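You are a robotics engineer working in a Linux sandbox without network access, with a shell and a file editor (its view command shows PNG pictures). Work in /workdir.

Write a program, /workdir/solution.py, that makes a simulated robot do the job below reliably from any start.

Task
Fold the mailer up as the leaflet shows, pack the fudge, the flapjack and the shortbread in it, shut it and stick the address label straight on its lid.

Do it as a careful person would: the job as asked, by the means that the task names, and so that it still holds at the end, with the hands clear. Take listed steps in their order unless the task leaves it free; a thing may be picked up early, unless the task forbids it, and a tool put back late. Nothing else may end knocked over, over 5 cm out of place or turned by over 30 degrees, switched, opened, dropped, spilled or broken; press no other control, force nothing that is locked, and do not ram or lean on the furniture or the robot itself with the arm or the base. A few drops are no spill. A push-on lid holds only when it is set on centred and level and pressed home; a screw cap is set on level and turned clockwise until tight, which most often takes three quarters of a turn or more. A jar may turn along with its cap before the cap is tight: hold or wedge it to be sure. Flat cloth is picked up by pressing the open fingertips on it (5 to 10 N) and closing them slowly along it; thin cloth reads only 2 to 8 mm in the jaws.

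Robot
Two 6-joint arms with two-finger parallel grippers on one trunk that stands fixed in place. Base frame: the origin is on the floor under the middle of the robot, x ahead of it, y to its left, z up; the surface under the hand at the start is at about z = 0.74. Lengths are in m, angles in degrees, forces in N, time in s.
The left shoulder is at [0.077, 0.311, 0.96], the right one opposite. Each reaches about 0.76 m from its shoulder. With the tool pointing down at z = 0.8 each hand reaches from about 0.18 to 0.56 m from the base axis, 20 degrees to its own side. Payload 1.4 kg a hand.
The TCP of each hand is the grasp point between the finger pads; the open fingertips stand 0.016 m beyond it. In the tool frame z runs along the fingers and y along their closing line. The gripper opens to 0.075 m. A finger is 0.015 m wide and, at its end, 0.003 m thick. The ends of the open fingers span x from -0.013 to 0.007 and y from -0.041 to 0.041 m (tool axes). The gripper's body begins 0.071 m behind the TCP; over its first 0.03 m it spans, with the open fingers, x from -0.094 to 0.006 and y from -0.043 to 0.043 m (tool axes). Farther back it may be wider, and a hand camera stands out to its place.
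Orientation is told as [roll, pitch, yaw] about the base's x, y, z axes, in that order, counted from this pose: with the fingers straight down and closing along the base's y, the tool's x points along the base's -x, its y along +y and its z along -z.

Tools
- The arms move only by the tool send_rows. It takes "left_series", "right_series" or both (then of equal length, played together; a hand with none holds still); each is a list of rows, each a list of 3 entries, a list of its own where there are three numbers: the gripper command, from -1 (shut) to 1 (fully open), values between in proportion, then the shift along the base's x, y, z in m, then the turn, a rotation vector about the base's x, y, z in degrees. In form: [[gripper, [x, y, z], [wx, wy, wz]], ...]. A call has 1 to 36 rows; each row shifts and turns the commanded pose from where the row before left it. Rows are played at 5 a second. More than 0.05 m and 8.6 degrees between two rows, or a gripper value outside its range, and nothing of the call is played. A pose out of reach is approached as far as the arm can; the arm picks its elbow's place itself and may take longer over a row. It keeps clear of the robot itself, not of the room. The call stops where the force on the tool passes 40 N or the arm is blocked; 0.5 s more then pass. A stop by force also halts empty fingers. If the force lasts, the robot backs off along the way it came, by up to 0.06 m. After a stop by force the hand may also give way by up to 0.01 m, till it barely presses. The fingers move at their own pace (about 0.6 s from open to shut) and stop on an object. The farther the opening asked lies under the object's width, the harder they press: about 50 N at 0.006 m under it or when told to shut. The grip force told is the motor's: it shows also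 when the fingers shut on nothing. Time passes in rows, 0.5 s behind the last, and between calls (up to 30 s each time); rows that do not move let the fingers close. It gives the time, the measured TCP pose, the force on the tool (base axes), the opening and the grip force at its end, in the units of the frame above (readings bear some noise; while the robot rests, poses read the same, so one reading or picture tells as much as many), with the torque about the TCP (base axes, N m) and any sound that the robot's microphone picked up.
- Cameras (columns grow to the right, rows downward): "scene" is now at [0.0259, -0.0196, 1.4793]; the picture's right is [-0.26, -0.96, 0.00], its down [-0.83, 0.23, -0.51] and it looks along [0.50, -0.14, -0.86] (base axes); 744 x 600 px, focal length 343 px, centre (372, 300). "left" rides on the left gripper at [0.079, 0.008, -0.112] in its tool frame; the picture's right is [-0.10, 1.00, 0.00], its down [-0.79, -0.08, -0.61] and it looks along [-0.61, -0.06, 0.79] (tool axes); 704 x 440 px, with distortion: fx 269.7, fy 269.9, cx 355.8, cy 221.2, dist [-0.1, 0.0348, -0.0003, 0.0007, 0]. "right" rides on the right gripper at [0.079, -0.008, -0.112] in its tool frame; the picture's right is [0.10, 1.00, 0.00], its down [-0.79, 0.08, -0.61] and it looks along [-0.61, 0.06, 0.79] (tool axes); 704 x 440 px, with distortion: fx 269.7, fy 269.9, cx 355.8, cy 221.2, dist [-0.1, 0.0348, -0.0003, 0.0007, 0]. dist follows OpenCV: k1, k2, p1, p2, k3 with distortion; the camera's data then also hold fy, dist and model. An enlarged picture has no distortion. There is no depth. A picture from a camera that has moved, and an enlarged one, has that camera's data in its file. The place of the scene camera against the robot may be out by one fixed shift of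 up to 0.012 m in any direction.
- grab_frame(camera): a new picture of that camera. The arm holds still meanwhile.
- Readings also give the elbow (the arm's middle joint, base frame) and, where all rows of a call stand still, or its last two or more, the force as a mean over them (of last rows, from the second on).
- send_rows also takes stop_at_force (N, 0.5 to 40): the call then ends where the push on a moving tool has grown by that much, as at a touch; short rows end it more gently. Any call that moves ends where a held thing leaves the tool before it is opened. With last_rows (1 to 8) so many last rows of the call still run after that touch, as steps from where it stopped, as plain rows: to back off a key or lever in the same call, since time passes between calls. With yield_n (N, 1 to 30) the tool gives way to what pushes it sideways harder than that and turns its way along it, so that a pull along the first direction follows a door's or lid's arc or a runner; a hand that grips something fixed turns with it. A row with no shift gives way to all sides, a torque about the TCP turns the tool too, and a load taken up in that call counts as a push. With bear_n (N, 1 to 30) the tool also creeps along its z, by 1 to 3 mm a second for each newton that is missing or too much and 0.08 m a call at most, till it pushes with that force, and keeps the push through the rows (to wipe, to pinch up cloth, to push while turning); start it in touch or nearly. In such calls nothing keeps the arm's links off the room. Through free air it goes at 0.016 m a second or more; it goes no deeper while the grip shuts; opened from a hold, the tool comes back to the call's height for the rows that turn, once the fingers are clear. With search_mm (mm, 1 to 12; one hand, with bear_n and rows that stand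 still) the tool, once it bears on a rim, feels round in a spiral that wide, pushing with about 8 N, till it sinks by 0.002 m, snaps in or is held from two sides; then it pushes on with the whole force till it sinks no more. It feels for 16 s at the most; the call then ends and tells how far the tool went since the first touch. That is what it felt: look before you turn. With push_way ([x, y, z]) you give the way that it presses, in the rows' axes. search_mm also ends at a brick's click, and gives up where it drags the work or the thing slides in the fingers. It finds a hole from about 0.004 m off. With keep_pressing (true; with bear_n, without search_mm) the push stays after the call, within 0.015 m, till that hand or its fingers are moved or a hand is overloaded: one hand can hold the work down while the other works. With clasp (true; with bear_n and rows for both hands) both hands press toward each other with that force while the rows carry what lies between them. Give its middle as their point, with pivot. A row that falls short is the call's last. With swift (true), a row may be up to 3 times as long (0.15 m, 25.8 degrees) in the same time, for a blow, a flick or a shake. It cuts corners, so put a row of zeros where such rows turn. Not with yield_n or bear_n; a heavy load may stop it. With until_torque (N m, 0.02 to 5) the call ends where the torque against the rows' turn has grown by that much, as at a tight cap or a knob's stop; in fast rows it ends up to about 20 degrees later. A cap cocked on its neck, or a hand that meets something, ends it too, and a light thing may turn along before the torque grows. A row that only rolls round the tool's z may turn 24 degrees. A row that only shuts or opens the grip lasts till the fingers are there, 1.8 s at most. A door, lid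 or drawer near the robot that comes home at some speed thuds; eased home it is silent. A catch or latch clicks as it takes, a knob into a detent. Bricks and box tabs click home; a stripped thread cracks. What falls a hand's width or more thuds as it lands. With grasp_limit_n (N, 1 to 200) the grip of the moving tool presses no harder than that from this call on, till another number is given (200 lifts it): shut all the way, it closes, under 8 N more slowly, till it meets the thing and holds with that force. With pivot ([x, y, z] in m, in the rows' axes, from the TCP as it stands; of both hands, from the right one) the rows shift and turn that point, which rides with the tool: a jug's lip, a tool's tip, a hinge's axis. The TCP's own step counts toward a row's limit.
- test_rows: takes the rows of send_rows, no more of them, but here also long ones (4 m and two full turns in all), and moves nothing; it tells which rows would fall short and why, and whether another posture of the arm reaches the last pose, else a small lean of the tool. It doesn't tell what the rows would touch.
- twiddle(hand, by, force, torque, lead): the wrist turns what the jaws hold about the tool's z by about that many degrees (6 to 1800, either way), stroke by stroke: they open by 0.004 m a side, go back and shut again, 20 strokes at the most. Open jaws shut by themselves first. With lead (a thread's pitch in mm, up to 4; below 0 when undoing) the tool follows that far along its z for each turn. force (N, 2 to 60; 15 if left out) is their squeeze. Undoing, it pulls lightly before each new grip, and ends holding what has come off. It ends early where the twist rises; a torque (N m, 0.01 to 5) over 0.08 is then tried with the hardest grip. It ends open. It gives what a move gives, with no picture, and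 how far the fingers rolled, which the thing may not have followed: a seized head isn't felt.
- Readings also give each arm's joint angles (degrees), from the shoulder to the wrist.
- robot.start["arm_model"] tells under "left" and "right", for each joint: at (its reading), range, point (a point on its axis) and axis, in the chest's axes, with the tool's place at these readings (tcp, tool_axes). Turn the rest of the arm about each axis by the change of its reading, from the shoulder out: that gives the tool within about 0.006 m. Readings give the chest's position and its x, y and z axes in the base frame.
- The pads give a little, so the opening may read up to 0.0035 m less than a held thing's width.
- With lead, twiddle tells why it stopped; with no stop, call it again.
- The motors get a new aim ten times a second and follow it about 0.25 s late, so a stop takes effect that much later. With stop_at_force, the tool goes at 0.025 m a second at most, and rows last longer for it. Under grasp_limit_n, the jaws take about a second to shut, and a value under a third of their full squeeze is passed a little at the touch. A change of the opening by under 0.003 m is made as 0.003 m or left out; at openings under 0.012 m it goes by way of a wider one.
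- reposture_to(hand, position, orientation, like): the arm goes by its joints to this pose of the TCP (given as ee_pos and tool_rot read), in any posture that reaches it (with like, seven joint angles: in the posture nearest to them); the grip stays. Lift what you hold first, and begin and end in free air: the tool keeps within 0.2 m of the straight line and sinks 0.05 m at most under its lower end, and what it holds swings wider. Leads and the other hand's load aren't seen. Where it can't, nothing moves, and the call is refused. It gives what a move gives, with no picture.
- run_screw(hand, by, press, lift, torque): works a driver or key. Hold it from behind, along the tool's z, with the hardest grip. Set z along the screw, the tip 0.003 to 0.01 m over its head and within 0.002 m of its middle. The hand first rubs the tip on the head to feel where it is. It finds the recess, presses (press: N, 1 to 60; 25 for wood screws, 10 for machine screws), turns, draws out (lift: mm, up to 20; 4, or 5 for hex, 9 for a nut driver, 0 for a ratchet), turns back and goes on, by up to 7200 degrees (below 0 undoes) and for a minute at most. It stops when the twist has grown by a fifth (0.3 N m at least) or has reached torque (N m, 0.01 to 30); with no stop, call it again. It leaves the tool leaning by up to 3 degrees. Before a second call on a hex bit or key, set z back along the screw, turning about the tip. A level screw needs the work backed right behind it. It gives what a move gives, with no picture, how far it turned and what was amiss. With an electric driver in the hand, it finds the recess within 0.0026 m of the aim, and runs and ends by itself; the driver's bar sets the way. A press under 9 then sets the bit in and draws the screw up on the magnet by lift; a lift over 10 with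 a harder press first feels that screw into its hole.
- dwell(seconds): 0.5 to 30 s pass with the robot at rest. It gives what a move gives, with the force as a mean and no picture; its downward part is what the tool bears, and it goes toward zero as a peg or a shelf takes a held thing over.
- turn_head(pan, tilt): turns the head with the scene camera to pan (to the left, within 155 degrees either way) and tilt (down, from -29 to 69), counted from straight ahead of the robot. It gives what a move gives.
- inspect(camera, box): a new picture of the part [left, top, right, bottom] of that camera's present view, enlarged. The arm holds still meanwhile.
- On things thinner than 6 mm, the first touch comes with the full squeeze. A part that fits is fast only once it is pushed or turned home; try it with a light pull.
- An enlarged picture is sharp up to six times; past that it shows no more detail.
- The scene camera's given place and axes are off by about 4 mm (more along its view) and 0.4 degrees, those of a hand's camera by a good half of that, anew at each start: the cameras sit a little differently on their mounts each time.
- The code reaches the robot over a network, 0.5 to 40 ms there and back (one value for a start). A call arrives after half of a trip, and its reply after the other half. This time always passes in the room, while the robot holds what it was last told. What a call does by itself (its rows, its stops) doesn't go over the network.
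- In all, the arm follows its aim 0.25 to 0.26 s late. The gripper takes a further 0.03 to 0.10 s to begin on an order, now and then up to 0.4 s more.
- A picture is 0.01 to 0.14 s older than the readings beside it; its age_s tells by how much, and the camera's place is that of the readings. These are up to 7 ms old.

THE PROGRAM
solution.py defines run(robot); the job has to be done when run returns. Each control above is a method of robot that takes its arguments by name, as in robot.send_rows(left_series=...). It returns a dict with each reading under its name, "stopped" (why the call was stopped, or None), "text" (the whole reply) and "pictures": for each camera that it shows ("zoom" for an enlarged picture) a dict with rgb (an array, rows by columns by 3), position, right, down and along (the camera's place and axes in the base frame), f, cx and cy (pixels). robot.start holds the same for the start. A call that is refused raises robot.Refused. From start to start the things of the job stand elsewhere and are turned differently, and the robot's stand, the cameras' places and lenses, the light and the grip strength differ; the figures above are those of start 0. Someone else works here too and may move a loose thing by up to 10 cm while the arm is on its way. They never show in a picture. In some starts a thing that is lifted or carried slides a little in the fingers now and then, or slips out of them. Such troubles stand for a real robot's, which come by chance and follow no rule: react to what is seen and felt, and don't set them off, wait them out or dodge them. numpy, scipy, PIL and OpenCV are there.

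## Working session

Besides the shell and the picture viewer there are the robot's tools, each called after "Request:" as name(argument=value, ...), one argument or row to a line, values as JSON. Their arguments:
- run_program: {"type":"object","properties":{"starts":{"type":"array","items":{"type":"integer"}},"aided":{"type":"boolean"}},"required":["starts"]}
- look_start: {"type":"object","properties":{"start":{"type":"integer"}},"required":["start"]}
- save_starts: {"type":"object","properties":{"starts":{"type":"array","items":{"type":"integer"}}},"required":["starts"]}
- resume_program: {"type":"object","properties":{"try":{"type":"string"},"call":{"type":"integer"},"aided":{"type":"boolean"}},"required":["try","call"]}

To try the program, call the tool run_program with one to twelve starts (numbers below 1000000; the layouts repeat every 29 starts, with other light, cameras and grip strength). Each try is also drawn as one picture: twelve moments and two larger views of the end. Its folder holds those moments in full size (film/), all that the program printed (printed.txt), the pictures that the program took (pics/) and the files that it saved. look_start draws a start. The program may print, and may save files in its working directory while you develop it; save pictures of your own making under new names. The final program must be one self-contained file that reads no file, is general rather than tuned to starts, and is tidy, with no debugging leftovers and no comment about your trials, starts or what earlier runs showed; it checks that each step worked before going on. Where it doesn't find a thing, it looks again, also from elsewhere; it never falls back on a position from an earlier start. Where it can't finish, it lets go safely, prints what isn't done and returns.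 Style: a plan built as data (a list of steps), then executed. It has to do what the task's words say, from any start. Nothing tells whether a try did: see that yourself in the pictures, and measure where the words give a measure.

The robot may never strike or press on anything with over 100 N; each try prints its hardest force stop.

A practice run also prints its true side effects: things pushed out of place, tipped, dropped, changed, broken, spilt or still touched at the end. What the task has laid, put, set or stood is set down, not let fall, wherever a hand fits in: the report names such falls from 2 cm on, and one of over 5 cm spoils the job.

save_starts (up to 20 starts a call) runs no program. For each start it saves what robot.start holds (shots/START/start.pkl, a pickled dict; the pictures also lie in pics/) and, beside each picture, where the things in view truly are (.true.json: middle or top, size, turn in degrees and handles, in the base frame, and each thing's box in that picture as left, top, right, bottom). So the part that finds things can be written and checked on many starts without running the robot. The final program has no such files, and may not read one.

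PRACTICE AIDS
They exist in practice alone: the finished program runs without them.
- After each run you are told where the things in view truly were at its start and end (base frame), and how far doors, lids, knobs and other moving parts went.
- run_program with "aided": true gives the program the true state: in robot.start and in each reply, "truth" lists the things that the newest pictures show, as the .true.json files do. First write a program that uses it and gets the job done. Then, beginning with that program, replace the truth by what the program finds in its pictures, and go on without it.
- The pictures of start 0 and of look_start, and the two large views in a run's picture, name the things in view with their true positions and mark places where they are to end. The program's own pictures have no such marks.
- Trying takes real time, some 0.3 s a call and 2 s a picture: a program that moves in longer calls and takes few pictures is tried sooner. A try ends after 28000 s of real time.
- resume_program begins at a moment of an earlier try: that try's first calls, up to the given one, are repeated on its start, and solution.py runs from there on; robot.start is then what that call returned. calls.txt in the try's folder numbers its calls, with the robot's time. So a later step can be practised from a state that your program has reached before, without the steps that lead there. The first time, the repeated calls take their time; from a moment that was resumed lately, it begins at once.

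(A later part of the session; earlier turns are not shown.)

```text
truly, parts that move: mailer front wall turns from 90 (shut) to 0 (open) degrees: 0 at the start, -35.3 to 92.3 on the way, 89.3 at the end; mailer right front ear turns from 90 (shut) to 0 (open) degrees: -0 at the start, -0 to 143.2 on the way, 89.6 at the end; mailer left front ear turns from 90 (shut) to 0 (open) degrees: -0 at the start, -0 to 138 on the way, 89.5 at the end; mailer right outer wall turns from 90 (shut) to 0 (open) degrees: 0 at the start, -1.9 to 90.3 on the way, 89.7 at the end; mailer left outer wall turns from 90 (shut) to 0 (open) degrees: 0 at the start, -1.6 to 90.3 on the way, 89.6 at the end; mailer right wall top turns from 90 (shut) to 0 (open) degrees: 0 at the start, 0 to 99.1 on the way, 85 at the end; mailer left wall top turns from 90 (shut) to 0 (open) degrees: 0 at the start, -0.1 to 98.8 on the way, 84.1 at the end; mailer back wall turns from 90 (shut) to 0 (open) degrees: -0 at the start, -0.1 to 149.7 on the way, 91.1 at the end
The label lies 1.5 degrees off straight.

start 33: the program ran to its end; ended at 670 s after 386 calls; force stops 0; side effects: none; picture: runs/104_start33/film.png
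truly, at the start (base frame, m): mailer middle [0.44, -0.002, 0.741], turned -61.0 degrees; fudge middle [0.502, 0.286, 0.756], turned -84.0 degrees; mailer inside top [0.443, 0.0, 0.743], turned -61.0 degrees; flapjack middle [0.588, 0.3, 0.756], turned -81.0 degrees; shortbread middle [0.674, 0.313, 0.756], turned -78.0 degrees; address label middle [0.478, -0.372, 0.815], turned -72.0 degrees; mailer front wall middle [0.356, -0.048, 0.741], turned to 0.0 degrees (shut 90.0, open 0.0); mailer right front ear middle [0.417, -0.155, 0.741], turned to -0.0 degrees (shut 90.0, open 0.0); mailer left front ear middle [0.297, 0.059, 0.741], turned to -0.0 degrees (shut 90.0, open 0.0); mailer right outer wall middle [0.505, -0.118, 0.741], turned to 0.0 degrees (shut 90.0, open 0.0); orange t-shirt middle [0.421, 0.511, 0.751], its own corners (two of the hem, then the upper outer ends) [[0.54, 0.535, 0.753], [0.538, 0.47, 0.749], [0.452, 0.441, 0.749], [0.453, 0.584, 0.751]], the middle of its top edge [0.546, 0.514, 0.748], 27% lying open; mailer right wall top middle [0.523, -0.151, 0.741], turned to 0.0 degrees (shut 90.0, open 0.0); mailer left outer wall middle [0.375, 0.114, 0.741], turned to 0.0 degrees (shut 90.0, open 0.0); mailer right inner wall middle [0.541, -0.184, 0.741], turned to 0.0 degrees (shut 90.0, open 0.0); mailer left wall top middle [0.357, 0.147, 0.741], turned to 0.0 degrees (shut 90.0, open 0.0); mailer back wall middle [0.524, 0.045, 0.741], turned to -0.0 degrees (shut 90.0, open 0.0)
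truly, at the end (base frame, m): mailer middle [0.455, -0.026, 0.741], turned -92.0 degrees; shortbread middle [0.456, -0.028, 0.751], turned -1.0 degrees; address label middle [0.457, -0.046, 0.81], turned -92.0 degrees; orange t-shirt middle [0.421, 0.511, 0.751], its own corners (two of the hem, then the upper outer ends) [[0.54, 0.535, 0.753], [0.538, 0.47, 0.749], [0.452, 0.441, 0.749], [0.453, 0.584, 0.751]], the middle of its top edge [0.546, 0.514, 0.748], 27% lying open; label feeder middle [0.514, -0.36, 0.777], turned -72.0 degrees; mailer right wall top middle [0.452, -0.122, 0.811], turned to 85.5 degrees (shut 90.0, open 0.0); mailer right front ear middle [0.418, -0.12, 0.775], turned to 89.6 degrees (shut 90.0, open 0.0); mailer right outer wall middle [0.452, -0.125, 0.776], turned to 89.7 degrees (shut 90.0, open 0.0); mailer right inner wall middle [0.452, -0.118, 0.777], turned to 94.8 degrees (shut 90.0, open 0.0); mailer right lid wing middle [0.453, -0.114, 0.782], turned to 88.1 degrees (shut 90.0, open 0.0); mailer left wall top middle [0.458, 0.069, 0.811], turned to 82.6 degrees (shut 90.0, open 0.0); mailer left front ear middle [0.424, 0.07, 0.775], turned to 89.6 degrees (shut 90.0, open 0.0); home bakes board middle [0.588, 0.3, 0.744], turned -81.0 degrees; mailer left outer wall middle [0.458, 0.072, 0.776], turned to 89.7 degrees (shut 90.0, open 0.0); mailer left inner wall middle [0.458, 0.065, 0.777], turned to 97.2 degrees (shut 90.0, open 0.0); mailer left lid wing middle [0.458, 0.061, 0.782], turned to 88.7 degrees (shut 90.0, open 0.0)
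truly, parts that move: mailer front wall turns from 90 (shut) to 0 (open) degrees: 0 at the start, -36.8 to 91.1 on the way, 89.3 at the end; mailer right front ear turns from 90 (shut) to 0 (open) degrees: -0 at the start, -0 to 145 on the way, 89.6 at the end; mailer left front ear turns from 90 (shut) to 0 (open) degrees: -0 at the start, -0 to 138.3 on the way, 89.6 at the end; mailer right outer wall turns from 90 (shut) to 0 (open) degrees: 0 at the start, -1.9 to 90.4 on the way, 89.7 at the end; mailer right wall top turns from 90 (shut) to 0 (open) degrees: 0 at the start, -0.1 to 99.1 on the way, 85.5 at the end; mailer left outer wall turns from 90 (shut) to 0 (open) degrees: 0 at the start, -1.6 to 90.3 on the way, 89.7 at the end; mailer right inner wall turns from 90 (shut) to 0 (open) degrees: 0 at the start, 0 to 108.7 on the way, 94.8 at the end; mailer left wall top turns from 90 (shut) to 0 (open) degrees: 0 at the start, 0 to 99 on the way, 82.6 at the end
The label lies 0.0 degrees off straight.

start 34: the program ran to its end; ended at 663 s after 387 calls; force stops 0; side effects: shortbread was let fall 2 cm into its place; picture: runs/104_start34/film.png
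truly, at the start (base frame, m): mailer middle [0.383, -0.176, 0.741], turned -106.0 degrees; fudge middle [0.341, 0.196, 0.756], turned -85.0 degrees; mailer inside top [0.387, -0.177, 0.743], turned -106.0 degrees; flapjack middle [0.428, 0.209, 0.756], turned -82.0 degrees; shortbread middle [0.514, 0.221, 0.756], turned -79.0 degrees; address label middle [0.402, -0.502, 0.815], turned -90.0 degrees; orange t-shirt middle [0.32, 0.411, 0.751], its own corners (two of the hem, then the upper outer ends) [[0.44, 0.435, 0.753], [0.438, 0.37, 0.749], [0.352, 0.341, 0.749], [0.353, 0.484, 0.751]], the middle of its top edge [0.446, 0.414, 0.748], 27% lying open; mailer front wall middle [0.291, -0.15, 0.741], turned to 0.0 degrees (shut 90.0, open 0.0); mailer right front ear middle [0.258, -0.268, 0.741], turned to -0.0 degrees (shut 90.0, open 0.0); mailer right outer wall middle [0.347, -0.304, 0.741], turned to 0.0 degrees (shut 90.0, open 0.0); mailer right wall top middle [0.336, -0.34, 0.741], turned to 0.0 degrees (shut 90.0, open 0.0); mailer back wall middle [0.476, -0.203, 0.741], turned to -0.0 degrees (shut 90.0, open 0.0); mailer right back ear middle [0.441, -0.32, 0.741], turned to 0.0 degrees (shut 90.0, open 0.0); mailer right inner wall middle [0.326, -0.376, 0.741], turned to 0.0 degrees (shut 90.0, open 0.0); mailer left front ear middle [0.326, -0.032, 0.741], turned to -0.0 degrees (shut 90.0, open 0.0); mailer left outer wall middle [0.42, -0.048, 0.741], turned to 0.0 degrees (shut 90.0, open 0.0)
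truly, at the end (base frame, m): mailer middle [0.435, -0.037, 0.741], turned -93.0 degrees; shortbread middle [0.441, -0.04, 0.751], turned -3.0 degrees; address label middle [0.428, -0.06, 0.81], turned -92.0 degrees; orange t-shirt middle [0.32, 0.411, 0.751], its own corners (two of the hem, then the upper outer ends) [[0.44, 0.435, 0.753], [0.438, 0.37, 0.749], [0.352, 0.341, 0.749], [0.353, 0.484, 0.751]], the middle of its top edge [0.446, 0.414, 0.748], 27% lying open; label feeder middle [0.44, -0.503, 0.777], turned -90.0 degrees; home bakes board middle [0.428, 0.209, 0.744], turned -82.0 degrees; mailer right wall top middle [0.43, -0.132, 0.81], turned to 91.1 degrees (shut 90.0, open 0.0); mailer right front ear middle [0.396, -0.131, 0.775], turned to 89.5 degrees (shut 90.0, open 0.0); mailer right outer wall middle [0.43, -0.135, 0.776], turned to 89.6 degrees (shut 90.0, open 0.0); mailer right lid wing middle [0.432, -0.125, 0.782], turned to 88.1 degrees (shut 90.0, open 0.0); mailer right inner wall middle [0.431, -0.129, 0.776], turned to 89.3 degrees (shut 90.0, open 0.0); mailer left wall top middle [0.439, 0.058, 0.81], turned to 92.7 degrees (shut 90.0, open 0.0); mailer left front ear middle [0.405, 0.06, 0.775], turned to 89.5 degrees (shut 90.0, open 0.0); mailer left outer wall middle [0.439, 0.061, 0.776], turned to 89.6 degrees (shut 90.0, open 0.0); mailer left inner wall middle [0.439, 0.055, 0.776], turned to 87.2 degrees (shut 90.0, open 0.0); mailer left lid wing middle [0.439, 0.05, 0.782], turned to 88.6 degrees (shut 90.0, open 0.0)
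truly, parts that move: mailer front wall turns from 90 (shut) to 0 (open) degrees: 0 at the start, -37.1 to 91.2 on the way, 89.2 at the end; mailer right front ear turns from 90 (shut) to 0 (open) degrees: -0 at the start, -0 to 144.8 on the way, 89.5 at the end; mailer right outer wall turns from 90 (shut) to 0 (open) degrees: 0 at the start, -2.3 to 90.3 on the way, 89.6 at the end; mailer right wall top turns from 90 (shut) to 0 (open) degrees: 0 at the start, -0.1 to 99.2 on the way, 91.1 at the end; mailer back wall turns from 90 (shut) to 0 (open) degrees: -0 at the start, -0.1 to 151.7 on the way, 91.1 at the end; mailer right back ear turns from 90 (shut) to 0 (open) degrees: 0 at the start, -22.6 to 160.2 on the way, 89.6 at the end; mailer right inner wall turns from 90 (shut) to 0 (open) degrees: 0 at the start, -0.2 to 109.6 on the way, 89.3 at the end; mailer left front ear turns from 90 (shut) to 0 (open) degrees: -0 at the start, -0 to 140.7 on the way, 89.5 at the end
The label lies 0.0 degrees off straight.

start 35: the program ran to its end; ended at 18 s after 26 calls; force stops 0; side effects: none; picture: runs/104_start35/film.png
truly, at the start (base frame, m): mailer middle [0.367, -0.017, 0.741], turned -59.0 degrees; fudge middle [0.294, 0.298, 0.756], turned -96.0 degrees; mailer inside top [0.371, -0.015, 0.743], turned -59.0 degrees; flapjack middle [0.381, 0.294, 0.756], turned -93.0 degrees; shortbread middle [0.468, 0.29, 0.756], turned -90.0 degrees; address label middle [0.362, -0.362, 0.815], turned -74.0 degrees; mailer front wall middle [0.285, -0.066, 0.741], turned to 0.0 degrees (shut 90.0, open 0.0); mailer left front ear middle [0.223, 0.039, 0.741], turned to -0.0 degrees (shut 90.0, open 0.0); mailer left outer wall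 middle [0.299, 0.097, 0.741], turned to 0.0 degrees (shut 90.0, open 0.0); mailer right front ear middle [0.349, -0.171, 0.741], turned to -0.0 degrees (shut 90.0, open 0.0); home bakes board middle [0.381, 0.294, 0.744], turned -93.0 degrees; mailer left inner wall middle [0.26, 0.161, 0.741], turned to 0.0 degrees (shut 90.0, open 0.0); mailer left wall top middle [0.279, 0.129, 0.741], turned to 0.0 degrees (shut 90.0, open 0.0); mailer right outer wall middle [0.436, -0.131, 0.741], turned to 0.0 degrees (shut 90.0, open 0.0); mailer left back ear middle [0.385, 0.137, 0.741], turned to 0.0 degrees (shut 90.0, open 0.0); mailer back wall middle [0.45, 0.033, 0.741], turned to -0.0 degrees (shut 90.0, open 0.0)
truly, at the end (base frame, m): mailer middle [0.367, -0.017, 0.741], turned -59.0 degrees; fudge middle [0.294, 0.298, 0.756], turned -96.0 degrees; mailer inside top [0.371, -0.015, 0.743], turned -59.0 degrees; flapjack middle [0.381, 0.294, 0.756], turned -93.0 degrees; shortbread middle [0.468, 0.29, 0.756], turned -90.0 degrees; address label middle [0.362, -0.362, 0.815], turned -74.0 degrees; label feeder middle [0.398, -0.352, 0.777], turned -74.0 degrees; home bakes board middle [0.381, 0.294, 0.744], turned -93.0 degrees; orange t-shirt middle [0.321, 0.511, 0.751], its own corners (two of the hem, then the upper outer ends) [[0.44, 0.535, 0.753], [0.438, 0.47, 0.749], [0.352, 0.441, 0.749], [0.353, 0.584, 0.751]], the middle of its top edge [0.446, 0.514, 0.748], 27% lying open; mailer right front ear middle [0.349, -0.171, 0.741], turned to -0.0 degrees (shut 90.0, open 0.0); mailer left inner wall middle [0.26, 0.161, 0.741], turned to 0.0 degrees (shut 90.0, open 0.0); mailer left wall top middle [0.279, 0.129, 0.741], turned to 0.0 degrees (shut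 90.0, open 0.0); mailer left back ear middle [0.385, 0.137, 0.741], turned to 0.0 degrees (shut 90.0, open 0.0); mailer right inner wall middle [0.475, -0.195, 0.741], turned to 0.0 degrees (shut 90.0, open 0.0); mailer right wall top middle [0.455, -0.163, 0.741], turned to 0.0 degrees (shut 90.0, open 0.0); mailer left lid wing middle [0.472, 0.178, 0.741], turned to 0.0 degrees (shut 90.0, open 0.0)
truly, parts that move: mailer front wall turns from 90 (shut) to 0 (open) degrees: 0 at the start, 0 to 0 on the way, 0 at the end; mailer left front ear turns from 90 (shut) to 0 (open) degrees: -0 at the start, -0 to -0 on the way, -0 at the end; mailer left outer wall turns from 90 (shut) to 0 (open) degrees: 0 at the start, 0 to 0 on the way, 0 at the end; mailer right front ear turns from 90 (shut) to 0 (open) degrees: -0 at the start, -0 to -0 on the way, -0 at the end; mailer left inner wall turns from 90 (shut) to 0 (open) degrees: 0 at the start, 0 to 0 on the way, 0 at the end; mailer left wall top turns from 90 (shut) to 0 (open) degrees: 0 at the start, 0 to 0 on the way, 0 at the end; mailer right outer wall turns from 90 (shut) to 0 (open) degrees: 0 at the start, 0 to 0 on the way, 0 at the end; mailer left back ear turns from 90 (shut) to 0 (open) degrees: 0 at the start, 0 to 0 on the way, 0 at the end
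Trying to find the mailer and the things round it: the flat mailer is not to be seen.
Trying to find the mailer and the things round it: the flat mailer is not to be seen.
Trying to find the mailer and the things round it: the flat mailer is not to be seen.
Trying to find the mailer and the things round it: the flat mailer is not to be seen.

start 36: the program ran to its end; ended at 675 s after 390 calls; force stops 0; side effects: none; picture: runs/104_start36/film.png
truly, at the start (base frame, m): mailer middle [0.361, -0.134, 0.741], turned -96.0 degrees; fudge middle [0.312, 0.199, 0.756], turned -107.0 degrees; mailer inside top [0.365, -0.134, 0.743], turned -96.0 degrees; flapjack middle [0.396, 0.178, 0.756], turned -104.0 degrees; shortbread middle [0.481, 0.157, 0.756], turned -101.0 degrees; address label middle [0.389, -0.547, 0.815], turned -72.0 degrees; mailer right outer wall middle [0.347, -0.266, 0.741], turned to 0.0 degrees (shut 90.0, open 0.0); mailer right front ear middle [0.254, -0.246, 0.741], turned to -0.0 degrees (shut 90.0, open 0.0); mailer right wall top middle [0.343, -0.304, 0.741], turned to 0.0 degrees (shut 90.0, open 0.0); mailer front wall middle [0.266, -0.124, 0.741], turned to 0.0 degrees (shut 90.0, open 0.0); mailer right back ear middle [0.442, -0.266, 0.741], turned to 0.0 degrees (shut 90.0, open 0.0); mailer back wall middle [0.457, -0.144, 0.741], turned to -0.0 degrees (shut 90.0, open 0.0); mailer right inner wall middle [0.339, -0.341, 0.741], turned to 0.0 degrees (shut 90.0, open 0.0); mailer left front ear middle [0.28, -0.002, 0.741], turned to -0.0 degrees (shut 90.0, open 0.0); mailer left wall top middle [0.379, 0.036, 0.741], turned to 0.0 degrees (shut 90.0, open 0.0); mailer left outer wall middle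 [0.375, -0.002, 0.741], turned to 0.0 degrees (shut 90.0, open 0.0)
truly, at the end (base frame, m): mailer middle [0.453, -0.027, 0.741], turned -91.0 degrees; mailer inside top [0.457, -0.027, 0.743], turned -91.0 degrees; shortbread middle [0.46, -0.029, 0.751], turned -1.0 degrees; address label middle [0.451, -0.049, 0.81], turned -92.0 degrees; orange t-shirt middle [0.32, 0.411, 0.751], its own corners (two of the hem, then the upper outer ends) [[0.44, 0.435, 0.753], [0.438, 0.37, 0.749], [0.352, 0.341, 0.749], [0.353, 0.484, 0.751]], the middle of its top edge [0.446, 0.414, 0.748], 27% lying open; label feeder middle [0.425, -0.536, 0.777], turned -72.0 degrees; home bakes board middle [0.396, 0.178, 0.744], turned -104.0 degrees; mailer right wall top middle [0.451, -0.122, 0.811], turned to 84.6 degrees (shut 90.0, open 0.0); mailer right front ear middle [0.416, -0.121, 0.775], turned to 89.6 degrees (shut 90.0, open 0.0); mailer right outer wall middle [0.451, -0.126, 0.776], turned to 89.7 degrees (shut 90.0, open 0.0); mailer right inner wall middle [0.451, -0.119, 0.777], turned to 95.7 degrees (shut 90.0, open 0.0); mailer right lid wing middle [0.452, -0.115, 0.782], turned to 88.1 degrees (shut 90.0, open 0.0); mailer left wall top middle [0.455, 0.068, 0.811], turned to 81.7 degrees (shut 90.0, open 0.0); mailer left front ear middle [0.421, 0.069, 0.775], turned to 89.6 degrees (shut 90.0, open 0.0); mailer left outer wall middle [0.455, 0.071, 0.776], turned to 89.7 degrees (shut 90.0, open 0.0); mailer left inner wall middle [0.455, 0.064, 0.778], turned to 97.7 degrees (shut 90.0, open 0.0)
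truly, parts that move: mailer right outer wall turns from 90 (shut) to 0 (open) degrees: 0 at the start, -2.2 to 90.3 on the way, 89.7 at the end; mailer right front ear turns from 90 (shut) to 0 (open) degrees: -0 at the start, -0 to 139.7 on the way, 89.6 at the end; mailer right wall top turns from 90 (shut) to 0 (open) degrees: 0 at the start, -0.1 to 99.5 on the way, 84.6 at the end; mailer front wall turns from 90 (shut) to 0 (open) degrees: 0 at the start, -36.7 to 91.7 on the way, 89.3 at the end; mailer right back ear turns from 90 (shut) to 0 (open) degrees: 0 at the start, -20.3 to 155.9 on the way, 89.6 at the end; mailer back wall turns from 90 (shut) to 0 (open) degrees: -0 at the start, -0.1 to 150.7 on the way, 91.1 at the end; mailer right inner wall turns from 90 (shut) to 0 (open) degrees: 0 at the start, -0.1 to 110 on the way, 95.7 at the end; mailer left front ear turns from 90 (shut) to 0 (open) degrees: -0 at the start, -0 to 142.9 on the way, 89.6 at the end
The label lies 1.2 degrees off straight.

start 38: the program ran to its end; ended at 666 s after 387 calls; force stops 0; side effects: none; picture: runs/104_start38/film.png
truly, at the start (base frame, m): mailer middle [0.391, -0.034, 0.741], turned -115.0 degrees; fudge middle [0.369, 0.288, 0.756], turned -83.0 degrees; mailer inside top [0.395, -0.036, 0.743], turned -115.0 degrees; flapjack middle [0.455, 0.303, 0.756], turned -80.0 degrees; shortbread middle [0.54, 0.319, 0.756], turned -77.0 degrees; address label middle [0.441, -0.409, 0.815], turned -96.0 degrees; orange t-shirt middle [0.371, 0.511, 0.751], its own corners (two of the hem, then the upper outer ends) [[0.49, 0.535, 0.753], [0.488, 0.47, 0.749], [0.402, 0.441, 0.749], [0.403, 0.584, 0.751]], the middle of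 its top edge [0.496, 0.514, 0.748], 27% lying open; label feeder middle [0.479, -0.413, 0.777], turned -96.0 degrees; mailer right inner wall middle [0.302, -0.222, 0.741], turned to 0.0 degrees (shut 90.0, open 0.0); mailer right wall top middle [0.318, -0.189, 0.741], turned to 0.0 degrees (shut 90.0, open 0.0); mailer right outer wall middle [0.334, -0.154, 0.741], turned to 0.0 degrees (shut 90.0, open 0.0); mailer right back ear middle [0.424, -0.186, 0.741], turned to 0.0 degrees (shut 90.0, open 0.0); home bakes board middle [0.455, 0.303, 0.744], turned -80.0 degrees; mailer right lid wing middle [0.515, -0.218, 0.741], turned to 0.0 degrees (shut 90.0, open 0.0); mailer right front ear middle [0.253, -0.104, 0.741], turned to -0.0 degrees (shut 90.0, open 0.0)
truly, at the end (base frame, m): mailer middle [0.444, -0.02, 0.741], turned -90.0 degrees; shortbread middle [0.45, -0.019, 0.751], turned -1.0 degrees; address label middle [0.448, -0.039, 0.81], turned -91.0 degrees; label feeder middle [0.479, -0.413, 0.777], turned -96.0 degrees; orange t-shirt middle [0.371, 0.511, 0.751], its own corners (two of the hem, then the upper outer ends) [[0.49, 0.535, 0.753], [0.488, 0.47, 0.749], [0.402, 0.441, 0.749], [0.403, 0.584, 0.751]], the middle of its top edge [0.496, 0.514, 0.748], 27% lying open; home bakes board middle [0.455, 0.303, 0.744], turned -80.0 degrees; mailer right wall top middle [0.444, -0.115, 0.811], turned to 87.9 degrees (shut 90.0, open 0.0); mailer right front ear middle [0.409, -0.115, 0.775], turned to 89.5 degrees (shut 90.0, open 0.0); mailer right outer wall middle [0.444, -0.119, 0.776], turned to 89.6 degrees (shut 90.0, open 0.0); mailer right inner wall middle [0.444, -0.112, 0.777], turned to 92.5 degrees (shut 90.0, open 0.0);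 mailer right lid wing middle [0.445, -0.108, 0.782], turned to 88.1 degrees (shut 90.0, open 0.0); mailer left wall top middle [0.445, 0.075, 0.811], turned to 86.5 degrees (shut 90.0, open 0.0); mailer left front ear middle [0.411, 0.075, 0.775], turned to 89.5 degrees (shut 90.0, open 0.0); mailer left outer wall middle [0.445, 0.078, 0.776], turned to 89.6 degrees (shut 90.0, open 0.0); mailer left inner wall middle [0.445, 0.071, 0.777], turned to 93.3 degrees (shut 90.0, open 0.0); mailer left lid wing middle [0.446, 0.067, 0.782], turned to 88.7 degrees (shut 90.0, open 0.0)
truly, parts that move: mailer right inner wall turns from 90 (shut) to 0 (open) degrees: 0 at the start, -0.1 to 110.6 on the way, 92.5 at the end; mailer right wall top turns from 90 (shut) to 0 (open) degrees: 0 at the start, -0.1 to 99.1 on the way, 87.9 at the end; mailer right outer wall turns from 90 (shut) to 0 (open) degrees: 0 at the start, -1.7 to 90.3 on the way, 89.6 at the end; mailer right back ear turns from 90 (shut) to 0 (open) degrees: 0 at the start, -21.4 to 165.3 on the way, 89.6 at the end; mailer right lid wing turns from 90 (shut) to 0 (open) degrees: 0 at the start, 0 to 92.8 on the way, 88.1 at the end; mailer right front ear turns from 90 (shut) to 0 (open) degrees: -0 at the start, -0 to 145 on the way, 89.5 at the end; mailer left front ear turns from 90 (shut) to 0 (open) degrees: -0 at the start, -0 to 142.9 on the way, 89.5 at the end; mailer left outer wall turns from 90 (shut) to 0 (open) degrees: 0 at the start, -1.6 to 90.3 on the way, 89.6 at the end
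The label lies 1.1 degrees off straight.

start 39: the program ran to its end; ended at 706 s after 419 calls; force stops 0; side effects: none; picture: runs/104_start39/film.png
truly, at the start (base frame, m): mailer middle [0.353, 0.026, 0.741], turned -94.0 degrees; fudge middle [0.323, 0.333, 0.756], turned -92.0 degrees; mailer inside top [0.357, 0.026, 0.743], turned -94.0 degrees; flapjack middle [0.41, 0.334, 0.756], turned -89.0 degrees; shortbread middle [0.497, 0.336, 0.756], turned -86.0 degrees; address label middle [0.333, -0.325, 0.815], turned -107.0 degrees; home bakes board middle [0.41, 0.334, 0.744], turned -89.0 degrees; mailer left inner wall middle [0.367, 0.233, 0.741], turned to 0.0 degrees (shut 90.0, open 0.0); mailer left wall top middle [0.365, 0.196, 0.741], turned to 0.0 degrees (shut 90.0, open 0.0); mailer right front ear middle [0.25, -0.09, 0.741], turned to -0.0 degrees (shut 90.0, open 0.0); mailer left outer wall middle [0.362, 0.159, 0.741], turned to 0.0 degrees (shut 90.0, open 0.0); mailer front wall middle [0.258, 0.032, 0.741], turned to 0.0 degrees (shut 90.0, open 0.0); mailer right outer wall middle [0.344, -0.107, 0.741], turned to 0.0 degrees (shut 90.0, open 0.0); mailer left front ear middle [0.267, 0.155, 0.741], turned to -0.0 degrees (shut 90.0, open 0.0); mailer right wall top middle [0.341, -0.145, 0.741], turned to 0.0 degrees (shut 90.0, open 0.0); mailer left back ear middle [0.456, 0.142, 0.741], turned to 0.0 degrees (shut 90.0, open 0.0)
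truly, at the end (base frame, m): mailer middle [0.444, -0.028, 0.741], turned -91.0 degrees; mailer inside top [0.448, -0.028, 0.743], turned -91.0 degrees; shortbread middle [0.448, -0.026, 0.751], turned 0.0 degrees; address label middle [0.442, -0.048, 0.81], turned -91.0 degrees; label feeder middle [0.37, -0.336, 0.777], turned -107.0 degrees; home bakes board middle [0.41, 0.334, 0.744], turned -89.0 degrees; orange t-shirt middle [0.321, 0.561, 0.751], its own corners (two of the hem, then the upper outer ends) [[0.44, 0.585, 0.753], [0.438, 0.52, 0.749], [0.352, 0.491, 0.749], [0.353, 0.634, 0.751]], the middle of its top edge [0.446, 0.564, 0.748], 27% lying open; mailer right wall top middle [0.442, -0.123, 0.811], turned to 89.2 degrees (shut 90.0, open 0.0); mailer right front ear middle [0.408, -0.122, 0.775], turned to 89.5 degrees (shut 90.0, open 0.0); mailer right outer wall middle [0.442, -0.126, 0.776], turned to 89.6 degrees (shut 90.0, open 0.0); mailer right inner wall middle [0.442, -0.119, 0.777], turned to 91.1 degrees (shut 90.0, open 0.0); mailer right lid wing middle [0.443, -0.115, 0.782], turned to 88.2 degrees (shut 90.0, open 0.0); mailer left wall top middle [0.445, 0.068, 0.811], turned to 83.1 degrees (shut 90.0, open 0.0); mailer left front ear middle [0.411, 0.068, 0.775], turned to 89.6 degrees (shut 90.0, open 0.0); mailer left outer wall middle [0.445, 0.071, 0.776], turned to 89.7 degrees (shut 90.0, open 0.0); mailer left inner wall middle [0.445, 0.064, 0.777], turned to 96.6 degrees (shut 90.0, open 0.0)
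truly, parts that move: mailer left inner wall turns from 90 (shut) to 0 (open) degrees: 0 at the start, 0 to 111 on the way, 96.6 at the end; mailer left wall top turns from 90 (shut) to 0 (open) degrees: 0 at the start, 0 to 99.6 on the way, 83.1 at the end; mailer right front ear turns from 90 (shut) to 0 (open) degrees: -0 at the start, -0 to 143.9 on the way, 89.5 at the end; mailer left outer wall turns from 90 (shut) to 0 (open) degrees: 0 at the start, -1.8 to 90.4 on the way, 89.7 at the end; mailer front wall turns from 90 (shut) to 0 (open) degrees: 0 at the start, -37.3 to 91.7 on the way, 89.2 at the end; mailer right outer wall turns from 90 (shut) to 0 (open) degrees: 0 at the start, -2.1 to 90.3 on the way, 89.6 at the end; mailer left front ear turns from 90 (shut) to 0 (open) degrees: -0 at the start, -0 to 136.4 on the way, 89.6 at the end; mailer right wall top turns from 90 (shut) to 0 (open) degrees: 0 at the start, 0 to 99.2 on the way, 89.2 at the end
Trying to pack the fudge: the fudge is not firmly in the jaws.
The label lies 0.1 degrees off straight.

start 41: the program ran to its end; ended at 670 s after 380 calls; force stops 0; side effects: none; picture: runs/104_start41/film.png
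truly, at the start (base frame, m): mailer middle [0.43, -0.02, 0.741], turned -58.0 degrees; fudge middle [0.382, 0.293, 0.756], turned -93.0 degrees; mailer inside top [0.433, -0.017, 0.743], turned -58.0 degrees; flapjack middle [0.469, 0.293, 0.756], turned -90.0 degrees; shortbread middle [0.556, 0.293, 0.756], turned -87.0 degrees; address label middle [0.423, -0.392, 0.815], turned -103.0 degrees; mailer left inner wall middle [0.32, 0.157, 0.741], turned to 0.0 degrees (shut 90.0, open 0.0); mailer left wall top middle [0.34, 0.126, 0.741], turned to 0.0 degrees (shut 90.0, open 0.0); mailer left back ear middle [0.446, 0.134, 0.741], turned to 0.0 degrees (shut 90.0, open 0.0); mailer left outer wall middle [0.36, 0.094, 0.741], turned to 0.0 degrees (shut 90.0, open 0.0); home bakes board middle [0.469, 0.293, 0.744], turned -90.0 degrees; mailer front wall middle [0.348, -0.07, 0.741], turned to 0.0 degrees (shut 90.0, open 0.0); mailer left lid wing middle [0.533, 0.177, 0.741], turned to 0.0 degrees (shut 90.0, open 0.0); mailer left front ear middle [0.285, 0.035, 0.741], turned to -0.0 degrees (shut 90.0, open 0.0); mailer back wall middle [0.511, 0.031, 0.741], turned to -0.0 degrees (shut 90.0, open 0.0); mailer right front ear middle [0.414, -0.174, 0.741], turned to -0.0 degrees (shut 90.0, open 0.0)
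truly, at the end (base frame, m): mailer middle [0.452, -0.03, 0.741], turned -90.0 degrees; mailer inside top [0.456, -0.03, 0.743], turned -90.0 degrees; shortbread middle [0.451, -0.031, 0.751], turned 0.0 degrees; address label middle [0.455, -0.054, 0.81], turned -88.0 degrees; label feeder middle [0.46, -0.401, 0.777], turned -103.0 degrees; orange t-shirt middle [0.371, 0.511, 0.751], its own corners (two of the hem, then the upper outer ends) [[0.49, 0.535, 0.753], [0.488, 0.47, 0.749], [0.402, 0.441, 0.749], [0.403, 0.584, 0.751]], the middle of its top edge [0.496, 0.514, 0.748], 27% lying open; home bakes board middle [0.469, 0.293, 0.744], turned -90.0 degrees; mailer right wall top middle [0.453, -0.125, 0.811], turned to 84.8 degrees (shut 90.0, open 0.0); mailer right front ear middle [0.419, -0.126, 0.775], turned to 89.6 degrees (shut 90.0, open 0.0); mailer right outer wall middle [0.453, -0.129, 0.776], turned to 89.7 degrees (shut 90.0, open 0.0); mailer right inner wall middle [0.453, -0.122, 0.777], turned to 95.5 degrees (shut 90.0, open 0.0); mailer right lid wing middle [0.454, -0.118, 0.782], turned to 88.1 degrees (shut 90.0, open 0.0); mailer left wall top middle [0.452, 0.065, 0.811], turned to 86.6 degrees (shut 90.0, open 0.0); mailer left front ear middle [0.417, 0.065, 0.775], turned to 89.5 degrees (shut 90.0, open 0.0); mailer left outer wall middle [0.452, 0.068, 0.776], turned to 89.7 degrees (shut 90.0, open 0.0); mailer left inner wall middle [0.452, 0.062, 0.777], turned to 93.8 degrees (shut 90.0, open 0.0)
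truly, parts that move: mailer left inner wall turns from 90 (shut) to 0 (open) degrees: 0 at the start, 0 to 110.3 on the way, 93.8 at the end; mailer left wall top turns from 90 (shut) to 0 (open) degrees: 0 at the start, 0 to 99.3 on the way, 86.6 at the end; mailer left back ear turns from 90 (shut) to 0 (open) degrees: 0 at the start, -49.2 to 164.4 on the way, 89.6 at the end; mailer left outer wall turns from 90 (shut) to 0 (open) degrees: 0 at the start, -1.5 to 90.3 on the way, 89.7 at the end; mailer front wall turns from 90 (shut) to 0 (open) degrees: 0 at the start, -37 to 95 on the way, 89.3 at the end; mailer left lid wing turns from 90 (shut) to 0 (open) degrees: 0 at the start, 0 to 92.8 on the way, 88.1 at the end; mailer left front ear turns from 90 (shut) to 0 (open) degrees: -0 at the start, -0 to 138.7 on the way, 89.5 at the end; mailer back wall turns from 90 (shut) to 0 (open) degrees: -0 at the start, -0.1 to 151.9 on the way, 91.1 at the end
The label lies 0.9 degrees off straight.

start 42: the program ran to its end; ended at 670 s after 387 calls; force stops 0; side effects: shortbread was let fall 2 cm into its place; picture: runs/104_start42/film.png
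truly, at the start (base frame, m): mailer middle [0.42, -0.096, 0.741], turned -61.0 degrees; fudge middle [0.394, 0.278, 0.756], turned -87.0 degrees; mailer inside top [0.424, -0.094, 0.743], turned -61.0 degrees; flapjack middle [0.48, 0.288, 0.756], turned -84.0 degrees; shortbread middle [0.567, 0.297, 0.756], turned -81.0 degrees; address label middle [0.411, -0.391, 0.815], turned -116.0 degrees; mailer front wall middle [0.336, -0.142, 0.741], turned to 0.0 degrees (shut 90.0, open 0.0); mailer left front ear middle [0.278, -0.034, 0.741], turned to -0.0 degrees (shut 90.0, open 0.0); mailer left inner wall middle [0.32, 0.086, 0.741], turned to 0.0 degrees (shut 90.0, open 0.0); mailer right front ear middle [0.396, -0.249, 0.741], turned to -0.0 degrees (shut 90.0, open 0.0); mailer left wall top middle [0.338, 0.054, 0.741], turned to 0.0 degrees (shut 90.0, open 0.0); mailer left outer wall middle [0.356, 0.021, 0.741], turned to 0.0 degrees (shut 90.0, open 0.0); home bakes board middle [0.48, 0.288, 0.744], turned -84.0 degrees; mailer left back ear middle [0.444, 0.057, 0.741], turned to 0.0 degrees (shut 90.0, open 0.0); mailer right outer wall middle [0.484, -0.213, 0.741], turned to 0.0 degrees (shut 90.0, open 0.0); mailer back wall middle [0.504, -0.05, 0.741], turned to -0.0 degrees (shut 90.0, open 0.0)
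truly, at the end (base frame, m): mailer middle [0.458, -0.018, 0.741], turned -89.0 degrees; shortbread middle [0.462, -0.022, 0.751], turned 1.0 degrees; address label middle [0.456, -0.041, 0.81], turned -90.0 degrees; label feeder middle [0.446, -0.408, 0.777], turned -116.0 degrees; orange t-shirt middle [0.371, 0.511, 0.751], its own corners (two of the hem, then the upper outer ends) [[0.49, 0.535, 0.753], [0.488, 0.47, 0.749], [0.402, 0.441, 0.749], [0.403, 0.584, 0.751]], the middle of its top edge [0.496, 0.514, 0.748], 27% lying open; home bakes board middle [0.48, 0.288, 0.744], turned -84.0 degrees; mailer right wall top middle [0.46, -0.114, 0.811], turned to 86.9 degrees (shut 90.0, open 0.0); mailer right front ear middle [0.426, -0.114, 0.775], turned to 89.5 degrees (shut 90.0, open 0.0); mailer right outer wall middle [0.46, -0.117, 0.776], turned to 89.6 degrees (shut 90.0, open 0.0); mailer right inner wall middle [0.46, -0.11, 0.777], turned to 93.4 degrees (shut 90.0, open 0.0); mailer right lid wing middle [0.461, -0.106, 0.782], turned to 88.1 degrees (shut 90.0, open 0.0); mailer left wall top middle [0.456, 0.077, 0.811], turned to 84.5 degrees (shut 90.0, open 0.0); mailer left front ear middle [0.422, 0.076, 0.775], turned to 89.5 degrees (shut 90.0, open 0.0); mailer left outer wall middle [0.456, 0.08, 0.776], turned to 89.6 degrees (shut 90.0, open 0.0); mailer left inner wall middle [0.456, 0.073, 0.777], turned to 95.0 degrees (shut 90.0, open 0.0); mailer left lid wing middle [0.457, 0.069, 0.782], turned to 88.9 degrees (shut 90.0, open 0.0)
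truly, parts that move: mailer front wall turns from 90 (shut) to 0 (open) degrees: 0 at the start, -36.9 to 97.8 on the way, 89.3 at the end; mailer left front ear turns from 90 (shut) to 0 (open) degrees: -0 at the start, -0 to 140.1 on the way, 89.5 at the end; mailer left inner wall turns from 90 (shut) to 0 (open) degrees: 0 at the start, 0 to 110.2 on the way, 95 at the end; mailer right front ear turns from 90 (shut) to 0 (open) degrees: -0 at the start, -0 to 144.1 on the way, 89.5 at the end; mailer left wall top turns from 90 (shut) to 0 (open) degrees: 0 at the start, -0.1 to 99.4 on the way, 84.5 at the end; mailer left outer wall turns from 90 (shut) to 0 (open) degrees: 0 at the start, -1.4 to 90.4 on the way, 89.6 at the end; mailer left back ear turns from 90 (shut) to 0 (open) degrees: 0 at the start, -49.5 to 162.3 on the way, 89.6 at the end; mailer right outer wall turns from 90 (shut) to 0 (open) degrees: 0 at the start, -1.8 to 90.4 on the way, 89.6 at the end
The label lies 1.5 degrees off straight.

start 43: the program ran to its end; ended at 672 s after 386 calls; force stops 0; side effects: none; picture: runs/104_start43/film.png
truly, at the start (base frame, m): mailer middle [0.387, -0.096, 0.741], turned -108.0 degrees; fudge middle [0.481, 0.236, 0.756], turned 91.0 degrees; mailer inside top [0.39, -0.097, 0.743], turned -108.0 degrees; flapjack middle [0.394, 0.23, 0.756], turned 94.0 degrees; shortbread middle [0.308, 0.223, 0.756], turned 97.0 degrees; address label middle [0.4, -0.49, 0.815], turned -102.0 degrees; orange t-shirt middle [0.37, 0.411, 0.751], its own corners (two of the hem, then the upper outer ends) [[0.49, 0.435, 0.753], [0.488, 0.37, 0.749], [0.402, 0.341, 0.749], [0.403, 0.484, 0.751]], the middle of its top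 edge [0.496, 0.414, 0.748], 27% lying open; mailer right front ear middle [0.259, -0.184, 0.741], turned to -0.0 degrees (shut 90.0, open 0.0); mailer front wall middle [0.295, -0.067, 0.741], turned to 0.0 degrees (shut 90.0, open 0.0); mailer right outer wall middle [0.346, -0.223, 0.741], turned to 0.0 degrees (shut 90.0, open 0.0); mailer right wall top middle [0.334, -0.259, 0.741], turned to 0.0 degrees (shut 90.0, open 0.0); mailer right inner wall middle [0.323, -0.294, 0.741], turned to 0.0 degrees (shut 90.0, open 0.0); mailer right back ear middle [0.439, -0.242, 0.741], turned to 0.0 degrees (shut 90.0, open 0.0); mailer back wall middle [0.478, -0.125, 0.741], turned to -0.0 degrees (shut 90.0, open 0.0); mailer left front ear middle [0.334, 0.05, 0.741], turned to -0.0 degrees (shut 90.0, open 0.0); mailer left outer wall middle [0.427, 0.031, 0.741], turned to 0.0 degrees (shut 90.0, open 0.0)
truly, at the end (base frame, m): mailer middle [0.448, -0.037, 0.741], turned -89.0 degrees; shortbread middle [0.452, -0.038, 0.751], turned -178.0 degrees; address label middle [0.45, -0.061, 0.81], turned -86.0 degrees; orange t-shirt middle [0.37, 0.411, 0.751], its own corners (two of the hem, then the upper outer ends) [[0.49, 0.435, 0.753], [0.488, 0.37, 0.749], [0.402, 0.341, 0.749], [0.403, 0.484, 0.751]], the middle of its top edge [0.496, 0.414, 0.748], 27% lying open; label feeder middle [0.438, -0.498, 0.777], turned -102.0 degrees; home bakes board middle [0.394, 0.229, 0.744], turned 94.0 degrees; mailer right wall top middle [0.45, -0.132, 0.811], turned to 83.8 degrees (shut 90.0, open 0.0); mailer right front ear middle [0.415, -0.132, 0.775], turned to 89.6 degrees (shut 90.0, open 0.0); mailer right outer wall middle [0.45, -0.135, 0.776], turned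 to 89.7 degrees (shut 90.0, open 0.0); mailer right inner wall middle [0.45, -0.128, 0.777], turned to 96.1 degrees (shut 90.0, open 0.0); mailer right lid wing middle [0.45, -0.124, 0.782], turned to 88.6 degrees (shut 90.0, open 0.0); mailer right back ear middle [0.483, -0.131, 0.774], turned to 89.6 degrees (shut 90.0, open 0.0); mailer front wall middle [0.386, -0.038, 0.776], turned to 89.2 degrees (shut 90.0, open 0.0); mailer tuck flap middle [0.389, -0.038, 0.775], turned to 88.5 degrees (shut 90.0, open 0.0); mailer lid middle [0.448, -0.037, 0.808], turned to 91.1 degrees (shut 90.0, open 0.0); mailer left wall top middle [0.446, 0.059, 0.811], turned to 84.2 degrees (shut 90.0, open 0.0)
truly, parts that move: mailer right front ear turns from 90 (shut) to 0 (open) degrees: -0 at the start, -0 to 144.3 on the way, 89.6 at the end; mailer front wall turns from 90 (shut) to 0 (open) degrees: 0 at the start, -36.7 to 92.2 on the way, 89.2 at the end; mailer right outer wall turns from 90 (shut) to 0 (open) degrees: 0 at the start, -1.9 to 90.4 on the way, 89.7 at the end; mailer right wall top turns from 90 (shut) to 0 (open) degrees: 0 at the start, -0.1 to 99.3 on the way, 83.8 at the end; mailer right inner wall turns from 90 (shut) to 0 (open) degrees: 0 at the start, -0.1 to 106.5 on the way, 96.1 at the end; mailer right back ear turns from 90 (shut) to 0 (open) degrees: 0 at the start, -20.4 to 161.8 on the way, 89.6 at the end; mailer back wall turns from 90 (shut) to 0 (open) degrees: -0 at the start, -0.1 to 150.7 on the way, 91.1 at the end; mailer left front ear turns from 90 (shut) to 0 (open) degrees: -0 at the start, -0 to 141.2 on the way, 89.6 at the end
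The label lies 2.7 degrees off straight.
```

```bash
cd /workdir
ls runs/104_start35/pics | head -8 | tr '\n' ' '; grep -a "" runs/104_start35/log.txt | cut -c1-150 | head -12; sed -n '/^def search_blank/,/^def /p;/^def cardness/,/^def /p;/^class View/,/^def /p' src/b_vis.py; grep -n "^def \|^class " src/b_vis.py; python3 mont.py 2 744 $(ls runs/104_start35/pics/*scene.png | sed -n 2p) $(ls runs/104_start35/pics/*zoom.png | head -1)
```

```text
000_left.json 000_left.png 000_right.json 000_right.png 000_scene.json 000_scene.png 006_scene.json 006_scene.png 6   zoom M(367 -17 0|-59 t0) LAB(362 -362 815|-74 t0)[0.814, 0.816]
   fit (701.2 475.7|-71.0)  q0.07 x~4.7 y~6.1 ez~6.9
!! step 0 find the mailer and the things round it [('survey', 910), ('find_blank', 809)] Trouble('the flat mailer is not to be seen')
12   zoom M(367 -17 0|-59 t0) LAB(362 -362 815|-74 t0)[0.814, 0.816]
   fit (702.0 477.6|-71.2)  q0.07 x~5.1 y~6.3 ez~7.0
!! step 0 find the mailer and the things round it [('survey', 910), ('find_blank', 809)] Trouble('the flat mailer is not to be seen')
18   zoom M(367 -17 0|-59 t0) LAB(362 -362 815|-74 t0)[0.814, 0.816]
   fit (719.9 466.5|-63.9)  q0.05 x~5.8 y~5.6 ez~7.8
!! step 0 find the mailer and the things round it [('survey', 910), ('find_blank', 809)] Trouble('the flat mailer is not to be seen')
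24   zoom M(367 -17 0|-59 t0) LAB(362 -362 815|-74 t0)[0.814, 0.816]
   fit (687.6 475.8|-79.9)  q0.07 x~4.2 y~6.0 ez~7.0
!! step 0 find the mailer and the things round it [('survey', 910), ('find_blank', 809)] Trouble('the flat mailer is not to be seen')
class View:
    """A picture with its camera; lengths in mm."""

    def __init__(self, pic):
        self.eye = np.array(pic['position']) * 1e3
        u, _, w = np.linalg.svd(np.array([pic['right'], pic['down'], pic['along']], float))
        self.R = u @ w
        self.f = V(pic['f'], pic.get('fy') or pic['f'])
        self.centre = V(pic['cx'], pic['cy']) - .5
        self.dist = pic['dist'] if pic.get('dist') is not None else [0] * 5
        self.rgb = np.asarray(pic['rgb'])
        c = np.log(cv2.GaussianBlur(np.float32(self.rgb), (0, 0), .7) + 6)
        self.light, self.warm = c @ np.float32([.35, .5, .15]), c[..., 0] - c[..., 2]

    def project(self, points, shift=np.zeros(6)):
        d = (points - self.eye - shift[:3]) @ (self.R @ Rw(shift[3:]).T).T
        z = np.maximum(d[..., 2], 1)
        x, y = np.clip(d[..., 0] / z, -5, 5), np.clip(d[..., 1] / z, -5, 5)
        k1, k2, p1, p2, k3 = self.dist
        r2 = x * x + y * y
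        s = 1 + r2 * (k1 + r2 * (k2 + r2 * k3))
        return np.stack([x * s + 2 * p1 * x * y + p2 * (r2 + 2 * x * x), y * s + p1 * (r2 + 2 * y * y) + 2 * p2 * x * y], -1) * self.f + self.centre

    def move(self, shift):
        self.eye, self.R = self.eye + shift[:3], self.R @ Rw(shift[3:]).T

    def inside(self, uv, margin=4):
        return (uv > margin).all(-1) & (uv < V(*self.rgb.shape[1::-1]) - margin - 1).all(-1)

    def sample(self, image, uv):
        uv = np.float32(uv).reshape(len(uv), -1, 2)
        return cv2.remap(image, uv[..., 0], uv[..., 1], cv2.INTER_LINEAR, borderMode=cv2.BORDER_REPLICATE)


def visible_edges(view, box):
def search_blank(view):
    """The place and turn at which the flat blank best covers the card-coloured part of the table."""
    warm, places = plan_view(view, view.warm, TABLE + CARD)
    wood = np.percentile(warm[(warm > .35) & (abs(places[..., 1]) < 450)], 70)
    card, table = (np.float32(np.exp(-((warm - level) / .12) ** 2)) for level in (wood - .27, wood))
    card, table = (cv2.copyMakeBorder(image, 90, 90, 90, 90, cv2.BORDER_CONSTANT) for image in (card, table))
    best = -np.inf, None
    for yaw in range(-141, -38, 3):
        shape = np.zeros((181, 181), np.float32)
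        for *_, outline in PANELS.values():
            cv2.fillPoly(shape, [np.int32((np.array(outline) @ spin(Z, yaw)[:2, :2].T / 4 + 90)[:, ::-1] * 16)], 1, shift=4)
        rim = cv2.dilate(shape, np.ones((13, 13))) - shape
        score = cv2.matchTemplate(card - table, shape - 1.5 * rim, cv2.TM_CCORR)
        cell = np.unravel_index(score.argmax(), score.shape)
        if score[cell] > best[0]:
            best = score[cell], dict(x=places[cell][0], y=places[cell][1], yaw=float(yaw))
    return best[1]


# ---------------------------------------------------------------- the sweets and the label
SWEET = V(90, 48, 16)
BOARD = 8.0
LABEL = V(90, 60, 0)
FEEDER = V(118, 120, 75)
# For each carton, the mix of log red, green and blue that sets it off from wood, card and white, and by how much.
TINTS = {'fudge': (V(1, -2, 1), .23), 'flapjack': (V(-.7, 1.7, -1), .19), 'shortbread': (V(-1, .7, .3), .37)}
Found = namedtuple('Found', 'middle way misfit')


class Plan:
    """Part of a picture as seen from straight above, at one height."""

    def __init__(self, view, centre, radius, height, step=1.5):
        steps = np.arange(-radius, radius, step)
        self.view, self.step = view, step
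        self.places = np.stack(np.meshgrid(centre[0] + steps, centre[1] + steps, [height], indexing='ij'), -1)[:, :, 0]
        uv = view.project(self.places)
        self.seen = view.inside(uv, 1) & ((self.places - view.eye) @ view.R[2] > 20)
        self.logs = np.log(cv2.GaussianBlur(view.sample(np.float32(view.rgb), uv), (0, 0), 1) + 6)
        self.wood = self.seen & (self.logs @ V(1, 0, -1) > .3)

    def over_wood(self, mix):
        """By how much each cell exceeds the table's wood in that mix of log red, green and blue."""
        return (self.logs - (np.median(self.logs[self.wood], 0) if self.wood.any() else 0)) @ mix

    def blocks(self, mask, size):
        """The patches of the mask that are outlined like a block of that size with its top at this height; the best first."""
        mask = cv2.morphologyEx(cv2.morphologyEx(np.uint8(mask & self.seen), cv2.MORPH_OPEN, np.ones((2, 2))), cv2.MORPH_CLOSE, np.ones((5, 5)))
        directions = np.array([(cos(a), sin(a)) for a in range(0, 360, 10)])
        A, yaws = np.c_[directions, np.ones(len(directions))], np.arange(0, 180, .5)
        reaches = np.array([abs(directions @ spin(Z, yaw)[:2, :2]) @ size[:2] / 2 for yaw in yaws]).T
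        top, eye, found = self.places[0, 0, 2], self.view.eye, []
        for outline in cv2.findContours(mask, cv2.RETR_EXTERNAL, cv2.CHAIN_APPROX_NONE)[0]:
            if .55 < cv2.contourArea(cv2.convexHull(outline)) * self.step ** 2 / size[0] / size[1] < 2.5:
                points = self.places[outline[:, 0, 1], outline[:, 0, 0], :2]
                foot = (eye[:2] - points.mean(0)) * size[2] / (eye[2] - top + size[2])
                rest = ((points @ directions.T).max(0) - np.maximum(directions @ foot, 0))[:, None] - reaches
                x = np.linalg.lstsq(A, rest, rcond=None)[0]
                misfit = np.hypot(np.std(rest - A @ x, 0), (x[2] + 1) / 2)
                k = misfit.argmin()
                found.append(Found(V(x[0, k], x[1, k], top - size[2] / 2), V(cos(yaws[k]), sin(yaws[k]), 0), misfit[k]))
        return sorted((each for each in found if each.misfit < 3.5), key=lambda each: each.misfit)


def find_sweet(view, name, centre, radius, floor):
7:def mirrored(half):
11:def blank_panels():
40:def panel_masks():
50:def edge_samples(step=7.0):
75:def place_panels(box):
87:def first_hit(Rs, ts, eye, rays):
98:class View:
132:def visible_edges(view, box):
154:def edge_evidence(view, uv, normal, kind, reach):
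186:def fit(view, box, slack, widths=(10, 6, 3, 1.5, 1.2)):
225:def ranked(view, boxes, slack, widths):
230:def plan_view(view, image, height, step=4):
237:def search_blank(view):
266:class Plan:
301:def find_sweet(view, name, centre, radius, floor):
307:def share_inside(view, name, frame):
314:def label_cells(plan):
321:def find_label(view, centre, radius, height):
328:def hanging_label(view, tip, R, droop):
```

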